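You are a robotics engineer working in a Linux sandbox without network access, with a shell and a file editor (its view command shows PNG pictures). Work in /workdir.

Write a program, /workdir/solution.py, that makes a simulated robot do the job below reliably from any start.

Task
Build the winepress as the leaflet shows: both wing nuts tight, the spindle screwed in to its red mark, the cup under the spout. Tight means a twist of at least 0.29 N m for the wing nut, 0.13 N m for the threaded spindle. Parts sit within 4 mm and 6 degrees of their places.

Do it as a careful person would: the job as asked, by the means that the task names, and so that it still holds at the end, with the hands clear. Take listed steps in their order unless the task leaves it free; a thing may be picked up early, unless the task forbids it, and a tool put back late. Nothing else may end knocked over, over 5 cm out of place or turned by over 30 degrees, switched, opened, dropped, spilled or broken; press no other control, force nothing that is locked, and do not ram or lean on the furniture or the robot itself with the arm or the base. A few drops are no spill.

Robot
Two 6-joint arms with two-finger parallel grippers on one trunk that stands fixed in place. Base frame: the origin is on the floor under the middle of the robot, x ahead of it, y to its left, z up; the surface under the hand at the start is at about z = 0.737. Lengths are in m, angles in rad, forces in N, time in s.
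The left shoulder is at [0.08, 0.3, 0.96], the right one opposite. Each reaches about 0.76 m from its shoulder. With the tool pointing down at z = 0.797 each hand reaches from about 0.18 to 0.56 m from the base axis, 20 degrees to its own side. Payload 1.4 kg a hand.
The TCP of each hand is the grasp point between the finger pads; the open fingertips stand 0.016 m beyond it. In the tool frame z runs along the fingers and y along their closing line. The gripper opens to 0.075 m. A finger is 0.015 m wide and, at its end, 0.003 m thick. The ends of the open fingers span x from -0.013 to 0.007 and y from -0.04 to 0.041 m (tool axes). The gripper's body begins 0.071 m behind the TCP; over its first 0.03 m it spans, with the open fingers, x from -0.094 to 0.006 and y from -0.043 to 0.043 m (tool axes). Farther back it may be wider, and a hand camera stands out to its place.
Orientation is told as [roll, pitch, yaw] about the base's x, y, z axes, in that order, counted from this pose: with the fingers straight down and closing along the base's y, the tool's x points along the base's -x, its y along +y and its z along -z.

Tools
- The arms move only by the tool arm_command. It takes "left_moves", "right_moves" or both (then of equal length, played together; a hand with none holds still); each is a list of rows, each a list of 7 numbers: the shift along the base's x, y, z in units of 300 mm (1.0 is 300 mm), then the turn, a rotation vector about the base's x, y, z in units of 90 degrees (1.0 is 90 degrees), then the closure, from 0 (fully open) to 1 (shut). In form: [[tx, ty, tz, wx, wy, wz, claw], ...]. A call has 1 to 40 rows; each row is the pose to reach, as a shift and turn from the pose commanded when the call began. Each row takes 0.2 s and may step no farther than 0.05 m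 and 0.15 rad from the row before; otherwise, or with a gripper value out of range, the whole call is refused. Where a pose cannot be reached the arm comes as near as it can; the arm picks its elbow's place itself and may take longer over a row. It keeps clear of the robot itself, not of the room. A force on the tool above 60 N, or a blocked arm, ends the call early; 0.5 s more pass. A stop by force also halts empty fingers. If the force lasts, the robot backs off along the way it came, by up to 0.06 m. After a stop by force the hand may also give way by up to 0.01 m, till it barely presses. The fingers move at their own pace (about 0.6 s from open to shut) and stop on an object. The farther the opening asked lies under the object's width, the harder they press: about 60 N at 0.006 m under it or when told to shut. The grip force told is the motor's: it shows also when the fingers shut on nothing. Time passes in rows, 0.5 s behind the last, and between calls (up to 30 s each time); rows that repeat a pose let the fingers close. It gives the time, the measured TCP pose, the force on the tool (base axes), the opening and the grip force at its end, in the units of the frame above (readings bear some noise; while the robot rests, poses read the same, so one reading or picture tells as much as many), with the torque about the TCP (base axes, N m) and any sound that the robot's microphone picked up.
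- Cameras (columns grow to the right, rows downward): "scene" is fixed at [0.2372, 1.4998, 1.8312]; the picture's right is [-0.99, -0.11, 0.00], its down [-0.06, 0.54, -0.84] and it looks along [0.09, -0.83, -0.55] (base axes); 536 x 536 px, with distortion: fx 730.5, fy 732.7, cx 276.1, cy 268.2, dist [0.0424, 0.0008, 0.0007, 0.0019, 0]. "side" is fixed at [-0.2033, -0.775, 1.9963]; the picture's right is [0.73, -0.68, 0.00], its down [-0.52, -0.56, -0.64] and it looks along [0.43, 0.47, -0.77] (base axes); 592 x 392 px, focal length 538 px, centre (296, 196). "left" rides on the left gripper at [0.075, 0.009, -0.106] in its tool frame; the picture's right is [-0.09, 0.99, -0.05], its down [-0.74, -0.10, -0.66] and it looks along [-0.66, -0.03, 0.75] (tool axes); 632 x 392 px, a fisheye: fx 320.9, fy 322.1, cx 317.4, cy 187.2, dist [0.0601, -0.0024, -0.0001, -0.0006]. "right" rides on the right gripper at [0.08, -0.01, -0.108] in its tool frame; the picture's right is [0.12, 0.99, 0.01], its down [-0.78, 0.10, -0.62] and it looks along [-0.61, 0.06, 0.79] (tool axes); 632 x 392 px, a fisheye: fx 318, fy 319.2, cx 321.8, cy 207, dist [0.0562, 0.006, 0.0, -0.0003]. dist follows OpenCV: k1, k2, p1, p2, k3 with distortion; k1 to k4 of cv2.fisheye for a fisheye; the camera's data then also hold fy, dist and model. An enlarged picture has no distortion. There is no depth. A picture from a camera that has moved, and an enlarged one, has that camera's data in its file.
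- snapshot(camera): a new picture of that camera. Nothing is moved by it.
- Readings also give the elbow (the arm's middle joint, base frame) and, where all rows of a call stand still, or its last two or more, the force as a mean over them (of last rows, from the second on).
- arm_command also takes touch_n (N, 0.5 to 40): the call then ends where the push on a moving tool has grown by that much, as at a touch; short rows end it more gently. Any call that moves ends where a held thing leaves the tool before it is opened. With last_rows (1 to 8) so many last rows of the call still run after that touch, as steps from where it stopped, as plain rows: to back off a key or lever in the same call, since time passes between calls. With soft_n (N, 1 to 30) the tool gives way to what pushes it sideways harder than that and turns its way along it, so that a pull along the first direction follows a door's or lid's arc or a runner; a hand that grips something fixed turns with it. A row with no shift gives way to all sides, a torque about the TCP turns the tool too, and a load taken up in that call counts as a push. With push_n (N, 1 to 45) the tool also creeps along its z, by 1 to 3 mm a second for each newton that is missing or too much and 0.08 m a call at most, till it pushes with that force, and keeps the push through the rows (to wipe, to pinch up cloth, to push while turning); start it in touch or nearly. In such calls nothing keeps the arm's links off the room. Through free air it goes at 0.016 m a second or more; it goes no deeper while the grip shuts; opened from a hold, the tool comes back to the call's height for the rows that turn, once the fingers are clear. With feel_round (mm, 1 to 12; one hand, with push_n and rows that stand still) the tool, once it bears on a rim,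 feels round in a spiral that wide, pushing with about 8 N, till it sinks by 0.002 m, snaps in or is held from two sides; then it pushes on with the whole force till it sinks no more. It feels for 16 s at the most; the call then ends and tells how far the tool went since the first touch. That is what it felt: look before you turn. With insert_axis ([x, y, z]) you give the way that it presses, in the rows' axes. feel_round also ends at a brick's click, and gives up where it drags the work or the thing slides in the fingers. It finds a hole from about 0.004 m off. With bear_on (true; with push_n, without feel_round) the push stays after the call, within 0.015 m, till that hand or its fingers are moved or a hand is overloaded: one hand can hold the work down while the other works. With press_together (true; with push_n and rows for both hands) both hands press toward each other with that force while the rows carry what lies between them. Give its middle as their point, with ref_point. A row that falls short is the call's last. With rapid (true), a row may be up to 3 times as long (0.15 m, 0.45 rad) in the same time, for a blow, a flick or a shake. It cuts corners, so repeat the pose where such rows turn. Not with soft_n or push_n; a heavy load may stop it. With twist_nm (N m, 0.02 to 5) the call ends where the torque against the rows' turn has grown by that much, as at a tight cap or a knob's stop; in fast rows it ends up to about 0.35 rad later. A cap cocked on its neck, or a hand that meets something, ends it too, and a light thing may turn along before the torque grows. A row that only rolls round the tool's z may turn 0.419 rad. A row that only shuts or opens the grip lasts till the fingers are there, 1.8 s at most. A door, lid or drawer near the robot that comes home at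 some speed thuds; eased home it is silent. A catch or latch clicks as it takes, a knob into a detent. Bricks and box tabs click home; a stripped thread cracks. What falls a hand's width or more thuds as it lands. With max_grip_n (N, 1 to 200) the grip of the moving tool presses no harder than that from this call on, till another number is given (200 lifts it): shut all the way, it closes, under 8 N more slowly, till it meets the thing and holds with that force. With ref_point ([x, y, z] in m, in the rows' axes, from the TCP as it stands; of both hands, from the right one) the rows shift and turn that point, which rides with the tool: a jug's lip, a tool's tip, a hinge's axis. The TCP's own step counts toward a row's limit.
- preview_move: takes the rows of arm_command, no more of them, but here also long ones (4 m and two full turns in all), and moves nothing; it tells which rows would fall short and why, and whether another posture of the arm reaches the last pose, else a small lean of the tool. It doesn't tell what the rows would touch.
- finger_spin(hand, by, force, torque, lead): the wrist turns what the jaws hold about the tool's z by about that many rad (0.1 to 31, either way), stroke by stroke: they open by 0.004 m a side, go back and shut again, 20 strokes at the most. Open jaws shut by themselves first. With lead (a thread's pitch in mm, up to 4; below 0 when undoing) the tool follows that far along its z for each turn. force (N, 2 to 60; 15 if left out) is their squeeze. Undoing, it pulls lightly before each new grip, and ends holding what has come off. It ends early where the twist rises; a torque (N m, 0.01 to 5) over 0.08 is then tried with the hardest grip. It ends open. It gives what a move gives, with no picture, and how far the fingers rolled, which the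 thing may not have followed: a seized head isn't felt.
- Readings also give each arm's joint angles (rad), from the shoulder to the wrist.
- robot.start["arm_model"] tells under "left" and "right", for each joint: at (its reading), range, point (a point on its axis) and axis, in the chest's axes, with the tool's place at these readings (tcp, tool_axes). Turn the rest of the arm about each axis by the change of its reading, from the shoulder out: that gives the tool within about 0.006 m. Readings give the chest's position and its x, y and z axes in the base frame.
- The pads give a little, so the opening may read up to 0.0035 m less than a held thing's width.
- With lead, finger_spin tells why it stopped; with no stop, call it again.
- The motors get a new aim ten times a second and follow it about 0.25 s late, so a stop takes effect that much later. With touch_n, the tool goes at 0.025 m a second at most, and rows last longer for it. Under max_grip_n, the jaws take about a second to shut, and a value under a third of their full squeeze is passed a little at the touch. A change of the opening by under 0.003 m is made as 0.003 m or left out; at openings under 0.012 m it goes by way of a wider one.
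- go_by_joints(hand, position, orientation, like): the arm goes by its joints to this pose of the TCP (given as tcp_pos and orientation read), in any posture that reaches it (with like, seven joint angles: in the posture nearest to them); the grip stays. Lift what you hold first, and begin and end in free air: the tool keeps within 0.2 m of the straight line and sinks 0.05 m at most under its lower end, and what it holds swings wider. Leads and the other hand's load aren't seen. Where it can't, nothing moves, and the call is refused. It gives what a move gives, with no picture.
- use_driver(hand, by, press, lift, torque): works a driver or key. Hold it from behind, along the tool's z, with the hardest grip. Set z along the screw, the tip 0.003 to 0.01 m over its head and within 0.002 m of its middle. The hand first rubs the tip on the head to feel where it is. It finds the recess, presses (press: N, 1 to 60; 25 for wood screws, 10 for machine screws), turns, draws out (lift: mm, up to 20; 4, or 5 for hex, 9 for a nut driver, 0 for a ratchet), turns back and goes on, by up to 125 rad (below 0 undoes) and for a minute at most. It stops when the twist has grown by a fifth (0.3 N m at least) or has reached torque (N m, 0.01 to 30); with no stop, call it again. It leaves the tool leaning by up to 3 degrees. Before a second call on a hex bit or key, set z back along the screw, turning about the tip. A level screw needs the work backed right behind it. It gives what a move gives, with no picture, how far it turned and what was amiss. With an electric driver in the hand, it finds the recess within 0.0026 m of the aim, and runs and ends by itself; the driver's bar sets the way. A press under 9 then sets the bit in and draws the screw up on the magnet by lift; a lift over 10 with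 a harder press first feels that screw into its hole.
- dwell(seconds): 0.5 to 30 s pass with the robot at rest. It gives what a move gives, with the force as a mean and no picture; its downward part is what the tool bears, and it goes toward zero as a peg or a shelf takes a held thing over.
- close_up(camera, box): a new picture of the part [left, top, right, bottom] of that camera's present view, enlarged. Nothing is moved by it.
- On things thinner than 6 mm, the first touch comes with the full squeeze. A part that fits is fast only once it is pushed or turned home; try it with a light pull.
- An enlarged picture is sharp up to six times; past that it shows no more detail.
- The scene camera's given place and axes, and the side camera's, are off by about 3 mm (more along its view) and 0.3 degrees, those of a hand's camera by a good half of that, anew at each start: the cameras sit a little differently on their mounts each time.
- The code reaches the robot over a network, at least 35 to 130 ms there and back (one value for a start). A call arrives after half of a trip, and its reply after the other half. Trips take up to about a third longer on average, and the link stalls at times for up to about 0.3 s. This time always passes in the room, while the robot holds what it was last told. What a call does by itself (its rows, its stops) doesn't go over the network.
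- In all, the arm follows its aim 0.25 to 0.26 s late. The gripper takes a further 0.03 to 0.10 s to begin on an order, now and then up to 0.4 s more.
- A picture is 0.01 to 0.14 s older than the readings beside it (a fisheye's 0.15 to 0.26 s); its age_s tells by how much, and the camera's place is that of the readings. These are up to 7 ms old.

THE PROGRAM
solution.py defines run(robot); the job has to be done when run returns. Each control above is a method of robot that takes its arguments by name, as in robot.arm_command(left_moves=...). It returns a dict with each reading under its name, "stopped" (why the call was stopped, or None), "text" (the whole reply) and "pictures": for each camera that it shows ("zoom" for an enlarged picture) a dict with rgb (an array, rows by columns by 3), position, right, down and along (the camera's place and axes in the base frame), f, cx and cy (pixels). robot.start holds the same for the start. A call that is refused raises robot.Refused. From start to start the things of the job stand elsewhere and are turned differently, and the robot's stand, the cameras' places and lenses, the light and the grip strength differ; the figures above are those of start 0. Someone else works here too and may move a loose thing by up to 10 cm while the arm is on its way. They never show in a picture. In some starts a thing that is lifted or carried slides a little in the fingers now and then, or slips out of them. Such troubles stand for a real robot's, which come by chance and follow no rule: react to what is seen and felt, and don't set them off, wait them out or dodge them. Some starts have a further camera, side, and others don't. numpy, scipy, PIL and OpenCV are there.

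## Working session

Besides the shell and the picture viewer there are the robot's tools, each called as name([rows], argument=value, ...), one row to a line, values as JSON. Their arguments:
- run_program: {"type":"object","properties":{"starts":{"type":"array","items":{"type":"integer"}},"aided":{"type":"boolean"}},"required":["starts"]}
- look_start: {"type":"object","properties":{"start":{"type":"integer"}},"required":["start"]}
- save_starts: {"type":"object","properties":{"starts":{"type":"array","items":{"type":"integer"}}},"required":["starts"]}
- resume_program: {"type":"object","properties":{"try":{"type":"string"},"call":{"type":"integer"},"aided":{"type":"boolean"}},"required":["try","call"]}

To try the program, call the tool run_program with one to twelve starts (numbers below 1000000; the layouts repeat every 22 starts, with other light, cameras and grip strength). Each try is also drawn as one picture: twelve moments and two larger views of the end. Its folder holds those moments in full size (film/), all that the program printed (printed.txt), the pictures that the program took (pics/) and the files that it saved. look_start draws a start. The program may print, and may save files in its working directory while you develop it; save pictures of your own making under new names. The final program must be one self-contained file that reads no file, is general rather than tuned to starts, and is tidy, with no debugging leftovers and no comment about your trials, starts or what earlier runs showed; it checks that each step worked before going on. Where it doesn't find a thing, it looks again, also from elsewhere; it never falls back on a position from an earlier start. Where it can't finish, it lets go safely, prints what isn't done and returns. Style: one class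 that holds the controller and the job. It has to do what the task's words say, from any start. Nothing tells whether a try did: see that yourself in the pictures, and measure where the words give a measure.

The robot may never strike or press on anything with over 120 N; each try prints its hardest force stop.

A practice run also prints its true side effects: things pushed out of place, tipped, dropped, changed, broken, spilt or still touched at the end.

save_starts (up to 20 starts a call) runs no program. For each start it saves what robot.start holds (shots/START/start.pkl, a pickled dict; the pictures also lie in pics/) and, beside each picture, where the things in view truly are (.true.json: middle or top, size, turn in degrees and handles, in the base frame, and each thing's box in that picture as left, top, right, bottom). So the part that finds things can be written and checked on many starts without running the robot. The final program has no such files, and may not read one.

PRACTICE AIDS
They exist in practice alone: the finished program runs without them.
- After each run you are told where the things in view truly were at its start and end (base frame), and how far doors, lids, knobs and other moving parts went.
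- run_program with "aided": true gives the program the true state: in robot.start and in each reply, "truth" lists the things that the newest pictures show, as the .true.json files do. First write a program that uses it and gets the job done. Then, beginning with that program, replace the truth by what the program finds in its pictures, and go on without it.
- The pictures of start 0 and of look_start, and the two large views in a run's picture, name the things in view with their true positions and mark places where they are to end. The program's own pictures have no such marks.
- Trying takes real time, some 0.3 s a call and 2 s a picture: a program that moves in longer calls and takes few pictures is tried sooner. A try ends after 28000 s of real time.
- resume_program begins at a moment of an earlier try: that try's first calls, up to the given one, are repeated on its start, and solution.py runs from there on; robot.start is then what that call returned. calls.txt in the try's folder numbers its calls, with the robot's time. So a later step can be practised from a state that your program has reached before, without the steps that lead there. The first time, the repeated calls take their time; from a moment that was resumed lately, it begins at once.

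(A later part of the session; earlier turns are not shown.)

run_program(starts=[146,91,93,96,94,110,121,95])

```text
start 146: the program ran to its end; ended at 1883 s after 987 calls; force stops 0; side effects: none; picture: runs/057_start146/film.png
truly, at the start (base frame, m): slotted foot ring middle [0.743, -0.318, 0.749], turned -99.0 degrees; beech stave middle [0.409, 0.316, 0.783], turned -179.0 degrees; beech stave middle [0.41, 0.272, 0.783], turned -179.0 degrees; beech stave middle [0.411, 0.228, 0.783], turned -179.0 degrees; beech stave middle [0.412, 0.185, 0.783], turned 3.0 degrees; beech stave middle [0.413, 0.141, 0.783], turned -179.0 degrees; beech stave middle [0.467, 0.318, 0.783], turned -179.0 degrees; beech stave middle [0.468, 0.274, 0.783], turned -179.0 degrees; beech stave middle [0.469, 0.23, 0.783], turned -179.0 degrees; beech stave middle [0.47, 0.186, 0.783], turned -179.0 degrees; beech stave middle [0.471, 0.142, 0.783], turned -179.0 degrees; grooved top ring middle [0.66, 0.094, 0.748], turned 96.0 degrees; pressing plate middle [0.632, 0.297, 0.769], turned 87.0 degrees; cross beam middle [0.383, -0.402, 0.752], turned -11.0 degrees; juice cup middle [0.429, -0.349, 0.761], turned 64.0 degrees; wing nut middle [0.297, -0.252, 0.747], turned -134.0 degrees
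truly, at the end (base frame, m): slotted foot ring middle [0.542, -0.12, 0.809], turned -97.0 degrees; beech stave middle [0.502, -0.083, 0.841], turned 47.0 degrees; beech stave middle [0.495, -0.147, 0.841], turned 119.0 degrees; beech stave middle [0.406, 0.2, 0.783], turned -180.0 degrees; beech stave middle [0.59, -0.093, 0.841], turned -61.0 degrees; beech stave middle [0.596, -0.127, 0.841], turned 84.0 degrees; beech stave middle [0.531, -0.067, 0.841], turned -169.0 degrees; beech stave middle [0.519, -0.17, 0.841], turned 155.0 degrees; beech stave middle [0.565, -0.071, 0.841], turned 157.0 degrees; beech stave middle [0.553, -0.174, 0.841], turned -169.0 degrees; beech stave middle [0.582, -0.157, 0.841], turned -133.0 degrees; grooved top ring middle [0.66, 0.094, 0.748], turned 96.0 degrees; pressing plate middle [0.632, 0.297, 0.769], turned 87.0 degrees; cross beam middle [0.542, -0.399, 0.752], turned 70.0 degrees; juice cup middle [0.436, -0.276, 0.761], turned 108.0 degrees; wing nut middle [0.297, -0.252, 0.747], turned -134.0 degrees
last: set stave 9 @183 stave is not where it was. @552 stave has turned in fingers. @622 no stave is found. @652 stave is not seen from nearby. @682 stave is not seen from nearby. @713 stave is not seen from nearby. @743 no way to take stave to its place @774 stave is not seen from nearby. @800 no stave is found. @833 stave is not where it was. @891 stave is not where it was. @926 stave is not where it was. @957 stave is not seen from nearby. @987 stave is not seen from nearby. real 3066

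start 91: the program ran to its end; ended at 2775 s after 1612 calls; force stops 0; side effects: none; picture: runs/057_start91/film.png
truly, at the start (base frame, m): slotted foot ring middle [0.616, 0.14, 0.752], turned 35.0 degrees; beech stave middle [0.42, 0.254, 0.787], turned 175.0 degrees; beech stave middle [0.417, 0.209, 0.787], turned 175.0 degrees; beech stave middle [0.413, 0.163, 0.787], turned 175.0 degrees; beech stave middle [0.409, 0.117, 0.787], turned 175.0 degrees; beech stave middle [0.406, 0.072, 0.787], turned 175.0 degrees; beech stave middle [0.481, 0.249, 0.787], turned 175.0 degrees; beech stave middle [0.477, 0.204, 0.787], turned 175.0 degrees; beech stave middle [0.474, 0.158, 0.787], turned 175.0 degrees; beech stave middle [0.47, 0.113, 0.787], turned 175.0 degrees; beech stave middle [0.466, 0.067, 0.787], turned 175.0 degrees; grooved top ring middle [0.755, -0.305, 0.751], turned 64.0 degrees; pressing plate middle [0.546, 0.353, 0.774], turned 78.0 degrees; cross beam middle [0.508, -0.377, 0.755], turned 94.0 degrees; juice cup middle [0.582, -0.275, 0.765], turned -69.0 degrees; wing nut middle [0.384, -0.554, 0.751], turned -117.0 degrees
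truly, at the end (base frame, m): slotted foot ring middle [0.608, -0.105, 0.815], turned 90.0 degrees; beech stave middle [0.551, -0.105, 0.848], turned 90.0 degrees; beech stave middle [0.562, -0.072, 0.848], turned 54.0 degrees; beech stave middle [0.665, -0.105, 0.848], turned 90.0 degrees; beech stave middle [0.653, -0.139, 0.848], turned 54.0 degrees; beech stave middle [0.626, -0.051, 0.848], turned 162.0 degrees; beech stave middle [0.59, -0.051, 0.848], turned -163.0 degrees; beech stave middle [0.654, -0.071, 0.848], turned 126.0 degrees; beech stave middle [0.59, -0.159, 0.848], turned 162.0 degrees; beech stave middle [0.625, -0.159, 0.848], turned -162.0 degrees; grooved top ring middle [0.608, -0.104, 0.884], turned 58.0 degrees; pressing plate middle [0.609, -0.105, 0.837], turned 46.0 degrees; cross beam middle [0.608, -0.103, 0.945], turned 90.0 degrees; juice cup middle [0.582, -0.275, 0.765], turned -69.0 degrees; wing nut middle [0.514, -0.366, 0.75], turned -66.0 degrees; wing nut middle [0.607, -0.011, 0.959], turned 137.0 degrees
last: tighten the left wing nut @762 wing nut is not where it was. @822 wing nut is not properly between  @851 wing nut is not seen from nearby. @1312 wing nut is not seen from nearby. @1342 wing nut is not seen from nearby. @1372 wing nut is not seen from nearby. @1402 wing nut is not seen from nearby. @1431 wing nut is not seen from nearby. @1461 wing nut is not seen from nearby. @1490 wing nut is not seen from nearby. @1520 wing nut is not seen from nearby. @1550 wing nut is not seen from nearby. @1580 wing nut is not seen from nearby. @1612 wing nut is not where it was. real 3779

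start 93: the program ran to its end; ended at 2655 s after 1899 calls; force stops 0; side effects: none; picture: runs/057_start93/film.png
truly, at the start (base frame, m): slotted foot ring middle [0.649, 0.254, 0.739], turned 109.0 degrees; beech stave middle [0.438, 0.356, 0.774], turned -166.0 degrees; beech stave middle [0.449, 0.312, 0.774], turned -166.0 degrees; beech stave middle [0.46, 0.268, 0.774], turned -166.0 degrees; beech stave middle [0.471, 0.224, 0.774], turned -166.0 degrees; beech stave middle [0.481, 0.18, 0.774], turned -166.0 degrees; beech stave middle [0.497, 0.371, 0.774], turned -166.0 degrees; beech stave middle [0.508, 0.327, 0.774], turned -166.0 degrees; beech stave middle [0.519, 0.282, 0.774], turned -164.0 degrees; beech stave middle [0.529, 0.238, 0.774], turned -166.0 degrees; beech stave middle [0.54, 0.194, 0.774], turned -166.0 degrees; grooved top ring middle [0.58, -0.244, 0.738], turned 120.0 degrees; pressing plate middle [0.578, 0.479, 0.761], turned -42.0 degrees; cross beam middle [0.613, -0.385, 0.743], turned 18.0 degrees; juice cup middle [0.333, -0.107, 0.752], turned 146.0 degrees; wing nut middle [0.327, 0.06, 0.738], turned -149.0 degrees
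truly, at the end (base frame, m): slotted foot ring middle [0.543, 0.004, 0.802], turned 90.0 degrees; beech stave middle [0.487, 0.004, 0.835], turned 90.0 degrees; beech stave middle [0.498, -0.029, 0.835], turned 126.0 degrees; beech stave middle [0.6, 0.004, 0.835], turned -90.0 degrees; beech stave middle [0.498, 0.037, 0.835], turned -126.0 degrees; beech stave middle [0.561, -0.05, 0.835], turned -162.0 degrees; beech stave middle [0.526, -0.05, 0.835], turned 163.0 degrees; beech stave middle [0.589, 0.038, 0.835], turned 126.0 degrees; beech stave middle [0.589, -0.029, 0.835], turned -126.0 degrees; beech stave middle [0.561, 0.058, 0.835], turned 162.0 degrees; beech stave middle [0.526, 0.058, 0.835], turned -162.0 degrees; grooved top ring middle [0.543, 0.004, 0.871], turned 175.0 degrees; pressing plate middle [0.543, 0.003, 0.823], turned -93.0 degrees; cross beam middle [0.543, 0.003, 0.931], turned 89.0 degrees; juice cup middle [0.421, 0.003, 0.764], turned 106.0 degrees; wing nut middle [0.543, -0.089, 0.945], turned 166.0 degrees
last: look over the finished press real 2856

start 96: the program ran to its end; ended at 2606 s after 1864 calls; force stops 0; side effects: none; picture: runs/057_start96/film.png
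truly, at the start (base frame, m): slotted foot ring middle [0.75, -0.341, 0.743], turned 86.0 degrees; beech stave middle [0.405, 0.436, 0.78], turned 177.0 degrees; beech stave middle [0.403, 0.388, 0.78], turned 177.0 degrees; beech stave middle [0.401, 0.34, 0.78], turned 177.0 degrees; beech stave middle [0.399, 0.292, 0.78], turned 177.0 degrees; beech stave middle [0.396, 0.244, 0.78], turned 178.0 degrees; beech stave middle [0.469, 0.433, 0.78], turned 177.0 degrees; beech stave middle [0.467, 0.385, 0.78], turned 177.0 degrees; beech stave middle [0.465, 0.337, 0.78], turned 177.0 degrees; beech stave middle [0.463, 0.289, 0.78], turned 177.0 degrees; beech stave middle [0.46, 0.241, 0.78], turned 177.0 degrees; grooved top ring middle [0.719, 0.282, 0.742], turned -173.0 degrees; pressing plate middle [0.598, 0.447, 0.765], turned 42.0 degrees; cross beam middle [0.528, -0.212, 0.746], turned -176.0 degrees; juice cup middle [0.387, 0.021, 0.756], turned 98.0 degrees; wing nut middle [0.466, -0.47, 0.74], turned -131.0 degrees
truly, at the end (base frame, m): slotted foot ring middle [0.602, 0.027, 0.809], turned 93.0 degrees; beech stave middle [0.553, 0.061, 0.844], turned 57.0 degrees; beech stave middle [0.556, -0.01, 0.844], turned 129.0 degrees; beech stave middle [0.653, -0.006, 0.844], turned 57.0 degrees; beech stave middle [0.543, 0.024, 0.844], turned 93.0 degrees; beech stave middle [0.65, 0.064, 0.844], turned 129.0 degrees; beech stave middle [0.624, -0.029, 0.844], turned -159.0 degrees; beech stave middle [0.582, 0.083, 0.844], turned -159.0 degrees; beech stave middle [0.662, 0.03, 0.844], turned 93.0 degrees; beech stave middle [0.619, 0.085, 0.844], turned 165.0 degrees; beech stave middle [0.587, -0.031, 0.844], turned 165.0 degrees; grooved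 top ring middle [0.602, 0.027, 0.882], turned 159.0 degrees; pressing plate middle [0.602, 0.027, 0.832], turned -1.0 degrees; cross beam middle [0.602, 0.028, 0.946], turned -88.0 degrees; juice cup middle [0.471, 0.021, 0.769], turned 141.0 degrees; wing nut middle [0.606, -0.072, 0.96], turned -118.0 degrees
last: look over the finished press real 2759

start 94: the program ran to its end; ended at 2736 s after 1966 calls; force stops 0; side effects: none; picture: runs/057_start94/film.png
truly, at the start (base frame, m): slotted foot ring middle [0.753, -0.347, 0.754], turned 43.0 degrees; beech stave middle [0.412, 0.364, 0.787], turned 173.0 degrees; beech stave middle [0.405, 0.32, 0.787], turned 172.0 degrees; beech stave middle [0.398, 0.276, 0.787], turned 171.0 degrees; beech stave middle [0.392, 0.233, 0.787], turned 173.0 degrees; beech stave middle [0.385, 0.189, 0.787], turned 171.0 degrees; beech stave middle [0.47, 0.355, 0.787], turned 171.0 degrees; beech stave middle [0.463, 0.311, 0.787], turned 171.0 degrees; beech stave middle [0.457, 0.267, 0.787], turned 174.0 degrees; beech stave middle [0.45, 0.224, 0.787], turned 171.0 degrees; beech stave middle [0.443, 0.18, 0.787], turned -6.0 degrees; grooved top ring middle [0.6, 0.183, 0.753], turned 24.0 degrees; pressing plate middle [0.609, 0.421, 0.774], turned -167.0 degrees; cross beam middle [0.553, -0.55, 0.756], turned 115.0 degrees; juice cup middle [0.403, -0.057, 0.765], turned -141.0 degrees; wing nut middle [0.44, -0.269, 0.752], turned 0.0 degrees
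truly, at the end (base frame, m): slotted foot ring middle [0.597, -0.069, 0.814], turned 93.0 degrees; beech stave middle [0.617, -0.121, 0.846], turned 20.0 degrees; beech stave middle [0.551, -0.039, 0.846], turned 56.0 degrees; beech stave middle [0.542, -0.071, 0.846], turned 93.0 degrees; beech stave middle [0.64, -0.035, 0.846], turned 128.0 degrees; beech stave middle [0.643, -0.099, 0.846], turned 56.0 degrees; beech stave middle [0.612, -0.016, 0.846], turned 165.0 degrees; beech stave middle [0.582, -0.122, 0.846], turned 164.0 degrees; beech stave middle [0.577, -0.018, 0.846], turned -159.0 degrees; beech stave middle [0.554, -0.104, 0.846], turned 129.0 degrees; beech stave middle [0.652, -0.067, 0.846], turned -88.0 degrees; grooved top ring middle [0.596, -0.07, 0.881], turned -37.0 degrees; pressing plate middle [0.598, -0.069, 0.835], turned 142.0 degrees; cross beam middle [0.597, -0.068, 0.94], turned 93.0 degrees; juice cup middle [0.477, -0.075, 0.777], turned -172.0 degrees; wing nut middle [0.592, 0.022, 0.953], turned 111.0 degrees
last: look over the finished press real 2891

start 110: the program ran to its end; ended at 3098 s after 2185 calls; force stops 0; side effects: none; picture: runs/057_start110/film.png
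truly, at the start (base frame, m): slotted foot ring middle [0.61, -0.369, 0.746], turned -87.0 degrees; beech stave middle [0.31, 0.303, 0.78], turned -175.0 degrees; beech stave middle [0.314, 0.259, 0.78], turned -175.0 degrees; beech stave middle [0.318, 0.215, 0.78], turned -175.0 degrees; beech stave middle [0.321, 0.171, 0.78], turned -175.0 degrees; beech stave middle [0.325, 0.127, 0.78], turned -175.0 degrees; beech stave middle [0.368, 0.308, 0.78], turned -175.0 degrees; beech stave middle [0.372, 0.264, 0.78], turned -175.0 degrees; beech stave middle [0.376, 0.22, 0.78], turned -174.0 degrees; beech stave middle [0.38, 0.176, 0.78], turned -178.0 degrees; beech stave middle [0.384, 0.133, 0.78], turned -175.0 degrees; grooved top ring middle [0.509, 0.173, 0.745], turned 171.0 degrees; pressing plate middle [0.529, 0.411, 0.767], turned 93.0 degrees; cross beam middle [0.527, -0.538, 0.749], turned -176.0 degrees; juice cup middle [0.664, -0.101, 0.758], turned 17.0 degrees; wing nut middle [0.377, -0.396, 0.744], turned -101.0 degrees
truly, at the end (base frame, m): slotted foot ring middle [0.521, -0.055, 0.807], turned -87.0 degrees; beech stave middle [0.466, -0.058, 0.839], turned 93.0 degrees; beech stave middle [0.475, -0.025, 0.839], turned 57.0 degrees; beech stave middle [0.541, -0.106, 0.839], turned -159.0 degrees; beech stave middle [0.564, -0.021, 0.839], turned 128.0 degrees; beech stave middle [0.576, -0.052, 0.839], turned 92.0 degrees; beech stave middle [0.479, -0.09, 0.839], turned 129.0 degrees; beech stave middle [0.501, -0.004, 0.839], turned -159.0 degrees; beech stave middle [0.535, -0.002, 0.839], turned 165.0 degrees; beech stave middle [0.507, -0.108, 0.839], turned 166.0 degrees; beech stave middle [0.567, -0.085, 0.839], turned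 -124.0 degrees; grooved top ring middle [0.52, -0.054, 0.873], turned 143.0 degrees; pressing plate middle [0.522, -0.054, 0.827], turned 36.0 degrees; cross beam middle [0.522, -0.054, 0.932], turned -87.0 degrees; juice cup middle [0.403, -0.06, 0.77], turned -32.0 degrees; wing nut middle [0.517, 0.035, 0.945], turned 52.0 degrees
last: look over the finished press @1441 wing nut does not go into its pla real 3127

start 121: the program ran to its end; ended at 2865 s after 1939 calls; force stops 0; side effects: none; picture: runs/057_start121/film.png
truly, at the start (base frame, m): slotted foot ring middle [0.686, -0.266, 0.756], turned 14.0 degrees; beech stave middle [0.329, 0.3, 0.79], turned -174.0 degrees; beech stave middle [0.334, 0.256, 0.79], turned -174.0 degrees; beech stave middle [0.338, 0.211, 0.79], turned 6.0 degrees; beech stave middle [0.343, 0.167, 0.79], turned -174.0 degrees; beech stave middle [0.348, 0.123, 0.79], turned -174.0 degrees; beech stave middle [0.388, 0.306, 0.79], turned -174.0 degrees; beech stave middle [0.393, 0.262, 0.79], turned -174.0 degrees; beech stave middle [0.397, 0.217, 0.79], turned -174.0 degrees; beech stave middle [0.402, 0.173, 0.79], turned -174.0 degrees; beech stave middle [0.406, 0.129, 0.79], turned -174.0 degrees; grooved top ring middle [0.587, 0.188, 0.755], turned -30.0 degrees; pressing plate middle [0.513, 0.397, 0.776], turned -95.0 degrees; cross beam middle [0.611, -0.477, 0.759], turned -166.0 degrees; juice cup middle [0.317, -0.001, 0.768], turned 72.0 degrees; wing nut middle [0.352, -0.11, 0.754], turned -83.0 degrees
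truly, at the end (base frame, m): slotted foot ring middle [0.539, -0.08, 0.817], turned 95.0 degrees; beech stave middle [0.517, -0.029, 0.849], turned 23.0 degrees; beech stave middle [0.491, -0.051, 0.849], turned 59.0 degrees; beech stave middle [0.497, -0.116, 0.849], turned -49.0 degrees; beech stave middle [0.581, -0.044, 0.849], turned 131.0 degrees; beech stave middle [0.594, -0.076, 0.849], turned 95.0 degrees; beech stave middle [0.484, -0.085, 0.849], turned 95.0 degrees; beech stave middle [0.526, -0.134, 0.849], turned 167.0 degrees; beech stave middle [0.552, -0.026, 0.849], turned 167.0 degrees; beech stave middle [0.56, -0.132, 0.849], turned -157.0 degrees; beech stave middle [0.586, -0.109, 0.849], turned -121.0 degrees; grooved top ring middle [0.538, -0.08, 0.884], turned -29.0 degrees; pressing plate middle [0.538, -0.081, 0.838], turned -155.0 degrees; cross beam middle [0.539, -0.079, 0.943], turned -86.0 degrees; juice cup middle [0.418, -0.09, 0.779], turned -3.0 degrees; wing nut middle [0.531, 0.01, 0.956], turned -136.0 degrees
last: look over the finished press @416 stave slipped out of fingers. real 2958

start 95: the program ran to its end; ended at 2728 s after 1630 calls; force stops 0; side effects: winepress nut0 on the floor; picture: runs/057_start95/film.png
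truly, at the start (base frame, m): slotted foot ring middle [0.698, -0.131, 0.752], turned 116.0 degrees; beech stave middle [0.378, 0.499, 0.786], turned -171.0 degrees; beech stave middle [0.385, 0.454, 0.786], turned -171.0 degrees; beech stave middle [0.392, 0.41, 0.786], turned -171.0 degrees; beech stave middle [0.399, 0.365, 0.786], turned -171.0 degrees; beech stave middle [0.407, 0.321, 0.786], turned -171.0 degrees; beech stave middle [0.437, 0.508, 0.786], turned -171.0 degrees; beech stave middle [0.445, 0.464, 0.786], turned -171.0 degrees; beech stave middle [0.452, 0.419, 0.786], turned -171.0 degrees; beech stave middle [0.459, 0.375, 0.786], turned -171.0 degrees; beech stave middle [0.466, 0.33, 0.786], turned -171.0 degrees; grooved top ring middle [0.65, 0.408, 0.751], turned 103.0 degrees; pressing plate middle [0.417, 0.664, 0.773], turned -32.0 degrees; cross beam middle [0.486, -0.137, 0.755], turned 80.0 degrees; juice cup middle [0.369, 0.053, 0.764], turned -137.0 degrees; wing nut middle [0.399, -0.24, 0.75], turned -24.0 degrees
truly, at the end (base frame, m): slotted foot ring middle [0.55, 0.121, 0.814], turned 95.0 degrees; beech stave middle [0.563, 0.176, 0.846], turned 167.0 degrees; beech stave middle [0.494, 0.116, 0.846], turned 95.0 degrees; beech stave middle [0.606, 0.126, 0.846], turned 95.0 degrees; beech stave middle [0.502, 0.15, 0.846], turned -121.0 degrees; beech stave middle [0.508, 0.085, 0.846], turned 131.0 degrees; beech stave middle [0.598, 0.092, 0.846], turned 59.0 degrees; beech stave middle [0.572, 0.07, 0.846], turned -157.0 degrees; beech stave middle [0.528, 0.173, 0.846], turned -157.0 degrees; beech stave middle [0.538, 0.066, 0.846], turned 167.0 degrees; beech stave middle [0.592, 0.158, 0.846], turned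 131.0 degrees; grooved top ring middle [0.549, 0.122, 0.882], turned 76.0 degrees; pressing plate middle [0.549, 0.121, 0.835], turned -121.0 degrees; cross beam middle [0.55, 0.121, 0.942], turned 95.0 degrees; juice cup middle [0.369, 0.053, 0.764], turned -137.0 degrees; wing nut middle [0.541, 0.214, 0.955], turned -148.0 degrees
last: tighten the left wing nut @155 foot ring has turned in fingers. @1330 wing nut slipped out of fingers. @1361 wing nut is not seen from nearby. @1387 no wing nut is found. @1413 no wing nut is found. @1439 no wing nut is found. @1467 wing nut is not seen from nearby. @1493 no wing nut is found. @1518 no wing nut is found. @1544 no wing nut is found. @1573 wing nut is not seen from nearby. @1603 wing nut is not seen from nearby. @1629 wing nut is out of reach. real 3153
```

```bash
cd /workdir; du -sh runs; grep -v "^   leg" runs/057_start95/log.txt | cut -c1-170 | awk '/tighten the left wing nut/{f=1} f' | head -24; echo; grep -v "^   leg" runs/057_start91/log.txt | awk '/## set the beam/{f=1} f' | grep -v "^stroke\|^  look" | sed 's/.*block/block/' | cut -c1-200 | head -90
```

```text
7.5G	runs
## tighten the left wing nut real 1975: call 1315 t=1875.0
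wing nut 1.19 0 [0.401, -0.241, 0.746]; plan wing nut stand -; 3.7 right 0 18 0;
  look1323 r[-0.2 0.6 -0.1|-0.2 -0.0 0.0] wing[3.1 0.1 0.7|-0.0 -0.2 0.0] 50/55 49/55 50/55
  look1325 r[0.3 0.2 0.1|-0.1 0.1 -0.1] wing[0.9 -0.0 -0.2|-0.0 -0.5 0.0] 48/52 44/50 50/38
closed 16.2 26.1 [1.8 -0.0 -6.7|0.0 0.1 0.3]
in hand [1.8 -0.0 -6.6|-0.0 -0.1 0.3]
  [1330 stopped in row 4 (right hand): the held thing left the tool; =m]
travel: the wing nut slipped out of the fingers
Trying to tighten the right wing nut: the wing nut slipped out of the fingers.
## FAIL: call 1330 t=1910.2
  [1331 heard: thud, thud, thud, thud]
71 64 66 67 64 62 65 58 62 60 66 61 67 62 61 61 block 1.67 0 [0.405, -0.319, 0.757]; wing nut 0.58 0.49 [0.547, 0.038, 0.957]; spindle 1.06 0.69 [0.527, -0.351, 0.747]; c
Trying to tighten the right wing nut: the wing nut is not seen from nearby.
## FAIL: call 1361 t=1992.6
71 65 67 71 66 60 66 57 57 66 67 61 68 61 63 62 block 1.67 0 [0.405, -0.319, 0.757]; spindle 1.13 0.73 [0.528, -0.352, 0.747]; cup 1.44 0 [0.369, 0.053, 0.76]; Trying to 
## FAIL: call 1387 t=2038.1
72 65 69 72 63 63 63 61 60 62 63 60 66 61 63 64 block 1.67 0 [0.405, -0.319, 0.757]; spindle 1.15 0.68 [0.528, -0.353, 0.747]; cup 1.42 0 [0.369, 0.052, 0.76]; Trying to 
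## FAIL: call 1413 t=2107.5
71 64 67 62 66 64 65 58 64 63 69 62 69 63 58 62 block 1.67 0 [0.405, -0.319, 0.757]; spindle 1.17 0.72 [0.528, -0.352, 0.747]; cup 1.42 0 [0.369, 0.053, 0.76]; Trying to 
## FAIL: call 1439 t=2177.3
71 67 69 75 70 62 65 65 63 57 64 60 69 60 60 62 block 1.65 0 [0.405, -0.319, 0.757]; wing nut 0.63 0.46 [0.527, 0.216, 0.957]; spindle 1.11 0.73 [0.527, -0.352, 0.747]; c
Trying to tighten the right wing nut: the wing nut is not seen from nearby.
## FAIL: call 1467 t=2281.2
71 68 71 74 69 56 64 64 64 58 61 58 68 59 60 61 block 1.66 0 [0.405, -0.319, 0.757]; spindle 1.07 0.67 [0.527, -0.352, 0.747]; cup 1.39 0 [0.369, 0.052, 0.76]; Trying to 

## set the beam real 1397: call 733 t=992.5
wing nut 1.25 0 [0.383, -0.558, 0.746]; plan wing nut stand -; 4.5 right 0 32 0;
closed 11.1 26.5 [1.2 -0.7 -6.5|0.2 1.1 0.3]
in hand [1.1 0.9 -6.2|-0.2 0.8 0.4]
wing nut 0.86 0.16 [0.521, -0.369, 0.745]; plan wing nut stand -; 3.3 right 90 128 0;
Trying to tighten the left wing nut: the wing nut is not where it was.
## FAIL: call 762 t=1052.7
block 0.71 0.49 [0.812, -0.701, 0.767]; wing nut 0.94 0.85 [0.647, -0.526, 0.746]; wing nut 0.65 0.61 [0.523, -0.366, 0.749]; spindle 0.84 0.5 [0.48, -0.602, 0.747]; cup 1.4 0 [0.583, -0.274, 0.76];  
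wing nut 1.04 0.0 [0.644, -0.521, 0.746]; plan wing nut stand -; 4.6 right 90 40 0;
closed 41.1 42.4 [3.1 0.5 -6.8|-0.3 0.7 -0.0]
in hand [1.3 -0.5 -4.9|-0.0 0.1 0.0]
wing nut 1.23 0.0 [0.532, -0.438, 0.746]; plan wing nut stand 2.4 right 90 72 0; -;
closed 32.0 42.4 [-2.5 2.2 -4.4|-0.3 -0.7 0.1]
Trying to tighten the left wing nut: the wing nut is not properly between the fingers.
## FAIL: call 822 t=1183.5
block 0.71 0.59 [0.492, -0.553, 0.767]; wing nut 1.33 0.63 [0.582, -0.581, 0.745]; wing nut 0.63 0.5 [0.522, -0.366, 0.75]; spindle 0.61 0.43 [0.524, -0.604, 0.747]; cup 1.38 0 [0.583, -0.274, 0.76]; 
Trying to tighten the left wing nut: the wing nut is not seen from nearby.
## FAIL: call 851 t=1259.4
block 0.74 0.63 [0.5, -0.564, 0.767]; wing nut 1.07 0.8 [0.582, -0.579, 0.746]; wing nut 0.6 0.48 [0.524, -0.366, 0.749]; cup 1.41 0 [0.584, -0.275, 0.76];    leg [-2.51  2.63  1.88]
wing nut 0.88 0.62 [0.578, -0.58, 0.746]; plan wing nut stand -; 5.0 right 90 128 0;
closed 41.3 42.4 [1.7 0.5 -5.2|-0.3 0.0 0.3]
in hand [2.6 -3.0 -4.7|-9.3 2.6 -0.7]
wing nut 1.44 0 [0.478, -0.449, 0.746]; plan wing nut stand 2.4 right 90 80 0; -;
closed 41.0 42.4 [-3.3 -2.3 -4.3|0.2 -1.2 0.1]
in hand [2.9 2.0 -2.8|7.2 -4.6 2.9]
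wing nut 1.5 0 [0.471, -0.288, 0.749]; plan wing nut 1.7 right 90 64 0; -;
closed 41.1 42.4 [-4.7 -0.7 -5.9|0.0 -0.1 0.1]
in hand [-3.9 -0.2 -4.9|-0.1 -2.0 -0.6]
line up [-2.4 0.0 -10.5|-0.4 -0.4 0.7]
line up [0.8 1.7 4.3|0.6 -0.1 0.0]
line up [0.6 0.6 -0.9|-0.0 0.1 -0.3]
seek [-0.1 -0.0 -4.6|1.8 0.3 -0.4] [-1.7 -1.7  4.1]
seat [-0.2 -0.2 1.5|1.0 0.4 -0.0]
thread -81 1.1 [-2.5 -2.3 -3.8]
sweep left 78 -83 23
## tighten the left wing nut real 2522: call 1308 t=1948.2
Trying to tighten the right wing nut: the wing nut is not seen from nearby.
## FAIL: call 1312 t=1956.0
block 1.32 0 [0.509, -0.571, 0.767]; wing nut 0.82 0.84 [0.593, -0.006, 0.961]; spindle 1.07 0.55 [0.478, -0.598, 0.747]; cup 1.43 0 [0.584, -0.274, 0.76];    leg [-4.15  0.66  0.99]
Trying to tighten the right wing nut: the wing nut is not seen from nearby.
## FAIL: call 1342 t=2039.6
block 1.39 0 [0.509, -0.572, 0.767]; wing nut 0.82 0.94 [0.595, -0.019, 0.959]; spindle 1.07 0.72 [0.478, -0.599, 0.747]; cup 1.4 0 [0.583, -0.274, 0.76];    leg [ 1.11 -2.08  0.62]
Trying to tighten the right wing nut: the wing nut is not seen from nearby.
## FAIL: call 1372 t=2120.7
block 1.18 0.0 [0.509, -0.572, 0.767]; wing nut 0.79 0.85 [0.599, -0.025, 0.959]; spindle 1.02 0.61 [0.478, -0.598, 0.747]; cup 1.39 0 [0.583, -0.274, 0.76];    leg [-1.48 -3.25  0.67]
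Trying to tighten the right wing nut: the wing nut is not seen from nearby.
## FAIL: call 1402 t=2203.1
block 1.24 0.0 [0.509, -0.572, 0.767]; wing nut 0.64 0.41 [0.514, -0.366, 0.746]; spindle 1.06 0.63 [0.479, -0.598, 0.747]; cup 1.4 0 [0.583, -0.274, 0.76];    leg [-5.84 -0.49  2.2 ]
Trying to tighten the right wing nut: the wing nut is not seen from nearby.
## FAIL: call 1431 t=2284.3
block 1.38 0 [0.509, -0.572, 0.767]; wing nut 0.25 0.6 [0.515, -0.366, 0.745]; spindle 1.07 0.61 [0.479, -0.599, 0.747]; cup 1.43 0 [0.584, -0.274, 0.76];    leg [-6.84  1.79  1.53]
Trying to tighten the right wing nut: the wing nut is not seen from nearby.
## FAIL: call 1461 t=2364.2
block 1.16 0.56 [0.509, -0.57, 0.767]; wing nut 0.32 0.84 [0.593, -0.005, 0.961]; spindle 1.05 0.41 [0.478, -0.598, 0.747]; cup 1.39 0 [0.583, -0.274, 0.76];    leg [1.96 2.93 2.7 ]
Trying to tighten the right wing nut: the wing nut is not seen from nearby.
## FAIL: call 1490 t=2440.5
block 1.31 0 [0.509, -0.573, 0.767]; wing nut 0.11 0.86 [0.519, -0.367, 0.75]; spindle 1.01 0.56 [0.478, -0.599, 0.747]; cup 1.45 0 [0.583, -0.274, 0.76];    leg [-6.53  0.44  2.75]
Trying to tighten the right wing nut: the wing nut is not seen from nearby.
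## FAIL: call 1520 t=2520.8
block 1.44 0 [0.51, -0.573, 0.767]; wing nut -0.18 0.78 [0.593, -0.007, 0.959]; spindle 1.06 0.67 [0.478, -0.598, 0.747]; cup 1.44 0 [0.583, -0.274, 0.76];    leg [-1.51  0.6   1.59]
Trying to tighten the right wing nut: the wing nut is not seen from nearby.
## FAIL: call 1550 t=2599.3
block 1.23 0.51 [0.51, -0.572, 0.766]; wing nut -0.05 0.86 [0.595, -0.022, 0.958]; spindle 1.03 0.58 [0.479, -0.599, 0.747]; cup 1.42 0 [0.583, -0.274, 0.76];    leg [ 0.65 -2.06  3.96]
Trying to tighten the right wing nut: the wing nut is not seen from nearby.
## FAIL: call 1580 t=2679.6
block 1.22 0.0 [0.509, -0.572, 0.766]; wing nut 0.01 0.83 [0.514, -0.366, 0.746]; spindle 0.95 0.64 [0.478, -0.598, 0.747]; cup 1.37 0 [0.583, -0.274, 0.76];    leg [-6.4  -0.49 -1.07]
wing nut -0.19 0.36 [0.521, -0.368, 0.745]; plan wing nut stand -; 2.7 right 90 120 0;
Trying to tighten the right wing nut: the wing nut is not where it was.
## FAIL: call 1612 t=2775.1
```

```bash
cd /workdir; for s in 93 96 94 110 121; do rm -rf runs/057_start$s/rec runs/057_start$s/pics runs/057_start$s/look*.jpg; done; ls runs/057_start91/pics | grep png | awk -F_ '($1>750 && $1<763)||($1>1308&&$1<1313)||($1>1426&&$1<1432)' | tr '\n' ' '; cat tmp/tile.py; sed -n 120,200p dev/aids.py
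```

```text
1310_zoom.png 1311_zoom.png 1428_right.png 1430_right.png 751_zoom.png 752_zoom.png 753_zoom.png 754_zoom.png 758_right.png 760_right.png import sys, numpy as np
from PIL import Image
out=sys.argv[1]; nc=int(sys.argv[2]); sc=float(sys.argv[3])
ims=[Image.open(f).convert('RGB') for f in sys.argv[4:]]
ims=[np.array(i.resize((int(i.width*sc),int(i.height*sc)),Image.LANCZOS)) for i in ims]
H=max(i.shape[0] for i in ims); W=max(i.shape[1] for i in ims)
nr=(len(ims)+nc-1)//nc
o=np.zeros((H*nr,W*nc,3),np.uint8)
for k,im in enumerate(ims): o[(k//nc)*H:(k//nc)*H+im.shape[0],(k%nc)*W:(k%nc)*W+im.shape[1]]=im
Image.fromarray(o).save(out)
        if isinstance(o,View): return ('V',{k:v for k,v in o.picture.items() if k!='rgb'},o.picture['rgb'].shape,o.carrier,o.mount)
        if isinstance(o,type) and o.__name__ in('Body','Arm','Shape','Solid','View','Grip','Outline','Move'): return ('C',o.__name__)
class _U(pickle.Unpickler):
    def persistent_load(s,k):
        if k[0]=='V':
            p=dict(k[1]); p['rgb']=np.array(Image.open(p['file']).convert('RGB')) if 'file' in p else np.zeros(k[2],np.uint8); return View(p,k[3],k[4])
        return SHAPES.get(k[1]) if k[0]=='S' else globals()[k[1]]
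_ga=Counting.__getattr__
def _ga2(s,k):
    g=_ga(s,k)
    def h(**a):
        r=g(**a)
        for p in (r.get('pictures') or {}).values():
            os.makedirs('rec',exist_ok=True); p['file']=os.path.abspath(f'rec/p{s.n}.png'); cv2.imwrite(p['file'],p['rgb'][...,::-1],[cv2.IMWRITE_PNG_COMPRESSION,1])
        if r.get('pictures') and r.get('truth'): s.__dict__['true']=r['truth']
        return r
    return h
Counting.__getattr__=_ga2
def recorded(name):
    f=getattr(Builder,name)
    def g(s,*a,**k):
        if not isinstance(s.robot,Counting): return f(s,*a,**k)
        n0=s.robot.n; d=dumps(({k:v for k,v in s.__dict__.items() if k!='robot'},a,k)); shots=[]; sh=Builder.shoot
        def shoot(*x,**y): v=sh(s,*x,**y); shots.append({k:v for k,v in v.picture.items() if k!='rgb'}); return v
        s.shoot=shoot
        try: return f(s,*a,**k)
        finally:
            del s.shoot; os.makedirs('rec',exist_ok=True); pickle.dump((d,shots,s.robot.__dict__.get('true')),open(f'rec/{name}{s.robot.n}.pkl','wb'))
    setattr(Builder,name,g)
for _n in ('inspect','sight','get_bearings'): recorded(_n)
def replay(f):
    """-> builder (whose shoot gives the recorded pictures), args, kwargs, truth"""
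    d,shots,true=pickle.load(open(f,'rb')); st,a,k=loads(d); b=Builder.__new__(Builder); b.daring=0.0; b.__dict__.update(st); b.robot=None; it=iter(shots*9)
    def shoot(arm,*x,**y): p=dict(next(it)); p['rgb']=np.array(Image.open(p['file']).convert('RGB')); return View(p,arm.hand,arm.mount)
    if 'inspect' in f and isinstance(a[1],Body): a=a[:1]+a[2:]
    b.shoot=shoot; return b,a,k,true

def rezero(b):
    for a in b.arms: a.droop=np.array([0,-5,18,-18,0,0])*1e-3; a.aim=a.joints; a.command=a.forward(a.aim+a.lead-a.droop)
def views_of(i):
    d,V=pickle.load(open(f'/workdir/state/views{i}.pkl','rb')); b=Builder.__new__(Builder); b.__dict__.update(loads(d)); b.robot=None
    return b,[View(p,Body('hand',gripper_shape(4),l),m) for p,l,m in V]
def chartpic(c,layer=1):
    M=np.linalg.inv(np.array([[1,0.4,0.12],[-1,0.4,0.12],[0,-0.8,0.12]])); im=np.clip(np.exp((c.tones[layer]+TONES[PAINT['green']])@M)-10,0,255)
    return (im*(0.45+0.55*(c.open&(c.known[0,...,0]>.3)))[...,None]).astype(np.uint8)[::-1,::-1].copy()
```

```bash
cd /workdir; python3 tmp/tile.py tmp/m1.png 2 1 runs/057_start91/rec/p1428.png runs/057_start91/rec/p1430.png runs/057_start91/rec/p762.png runs/057_start91/rec/p1612.png; ls runs/057_start91/rec | grep "^p" | tr -d 'png.' | sort -n | awk '($1>745&&$1<790)' | tr '\n' ' '
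```

```text
750 757 759 762 768 770 772 774 776 779 781 783 785 787 Traceback (most recent call last):
  File "/workdir/tmp/tile.py", line 4, in <module>
    ims=[Image.open(f).convert('RGB') for f in sys.argv[4:]]
         ~~~~~~~~~~^^^
    fp = builtins.open(filename, "rb")
FileNotFoundError: [Errno 2] No such file or directory: 'runs/057_start91/rec/p1428.png'
```

View /workdir/tmp/m1.png

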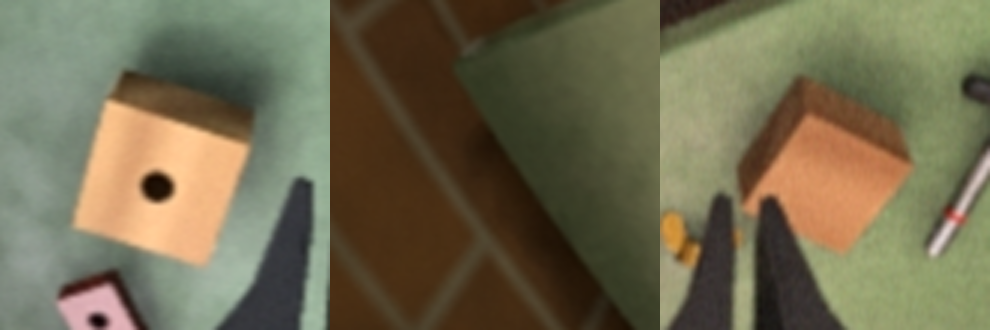

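```bash
cd /workdir; R=runs/057_start91/rec; python3 tmp/tile.py tmp/m2.png 2 1 $R/p757.png $R/p759.png $R/p762.png $R/p781.png
```

```text
(no output)
```

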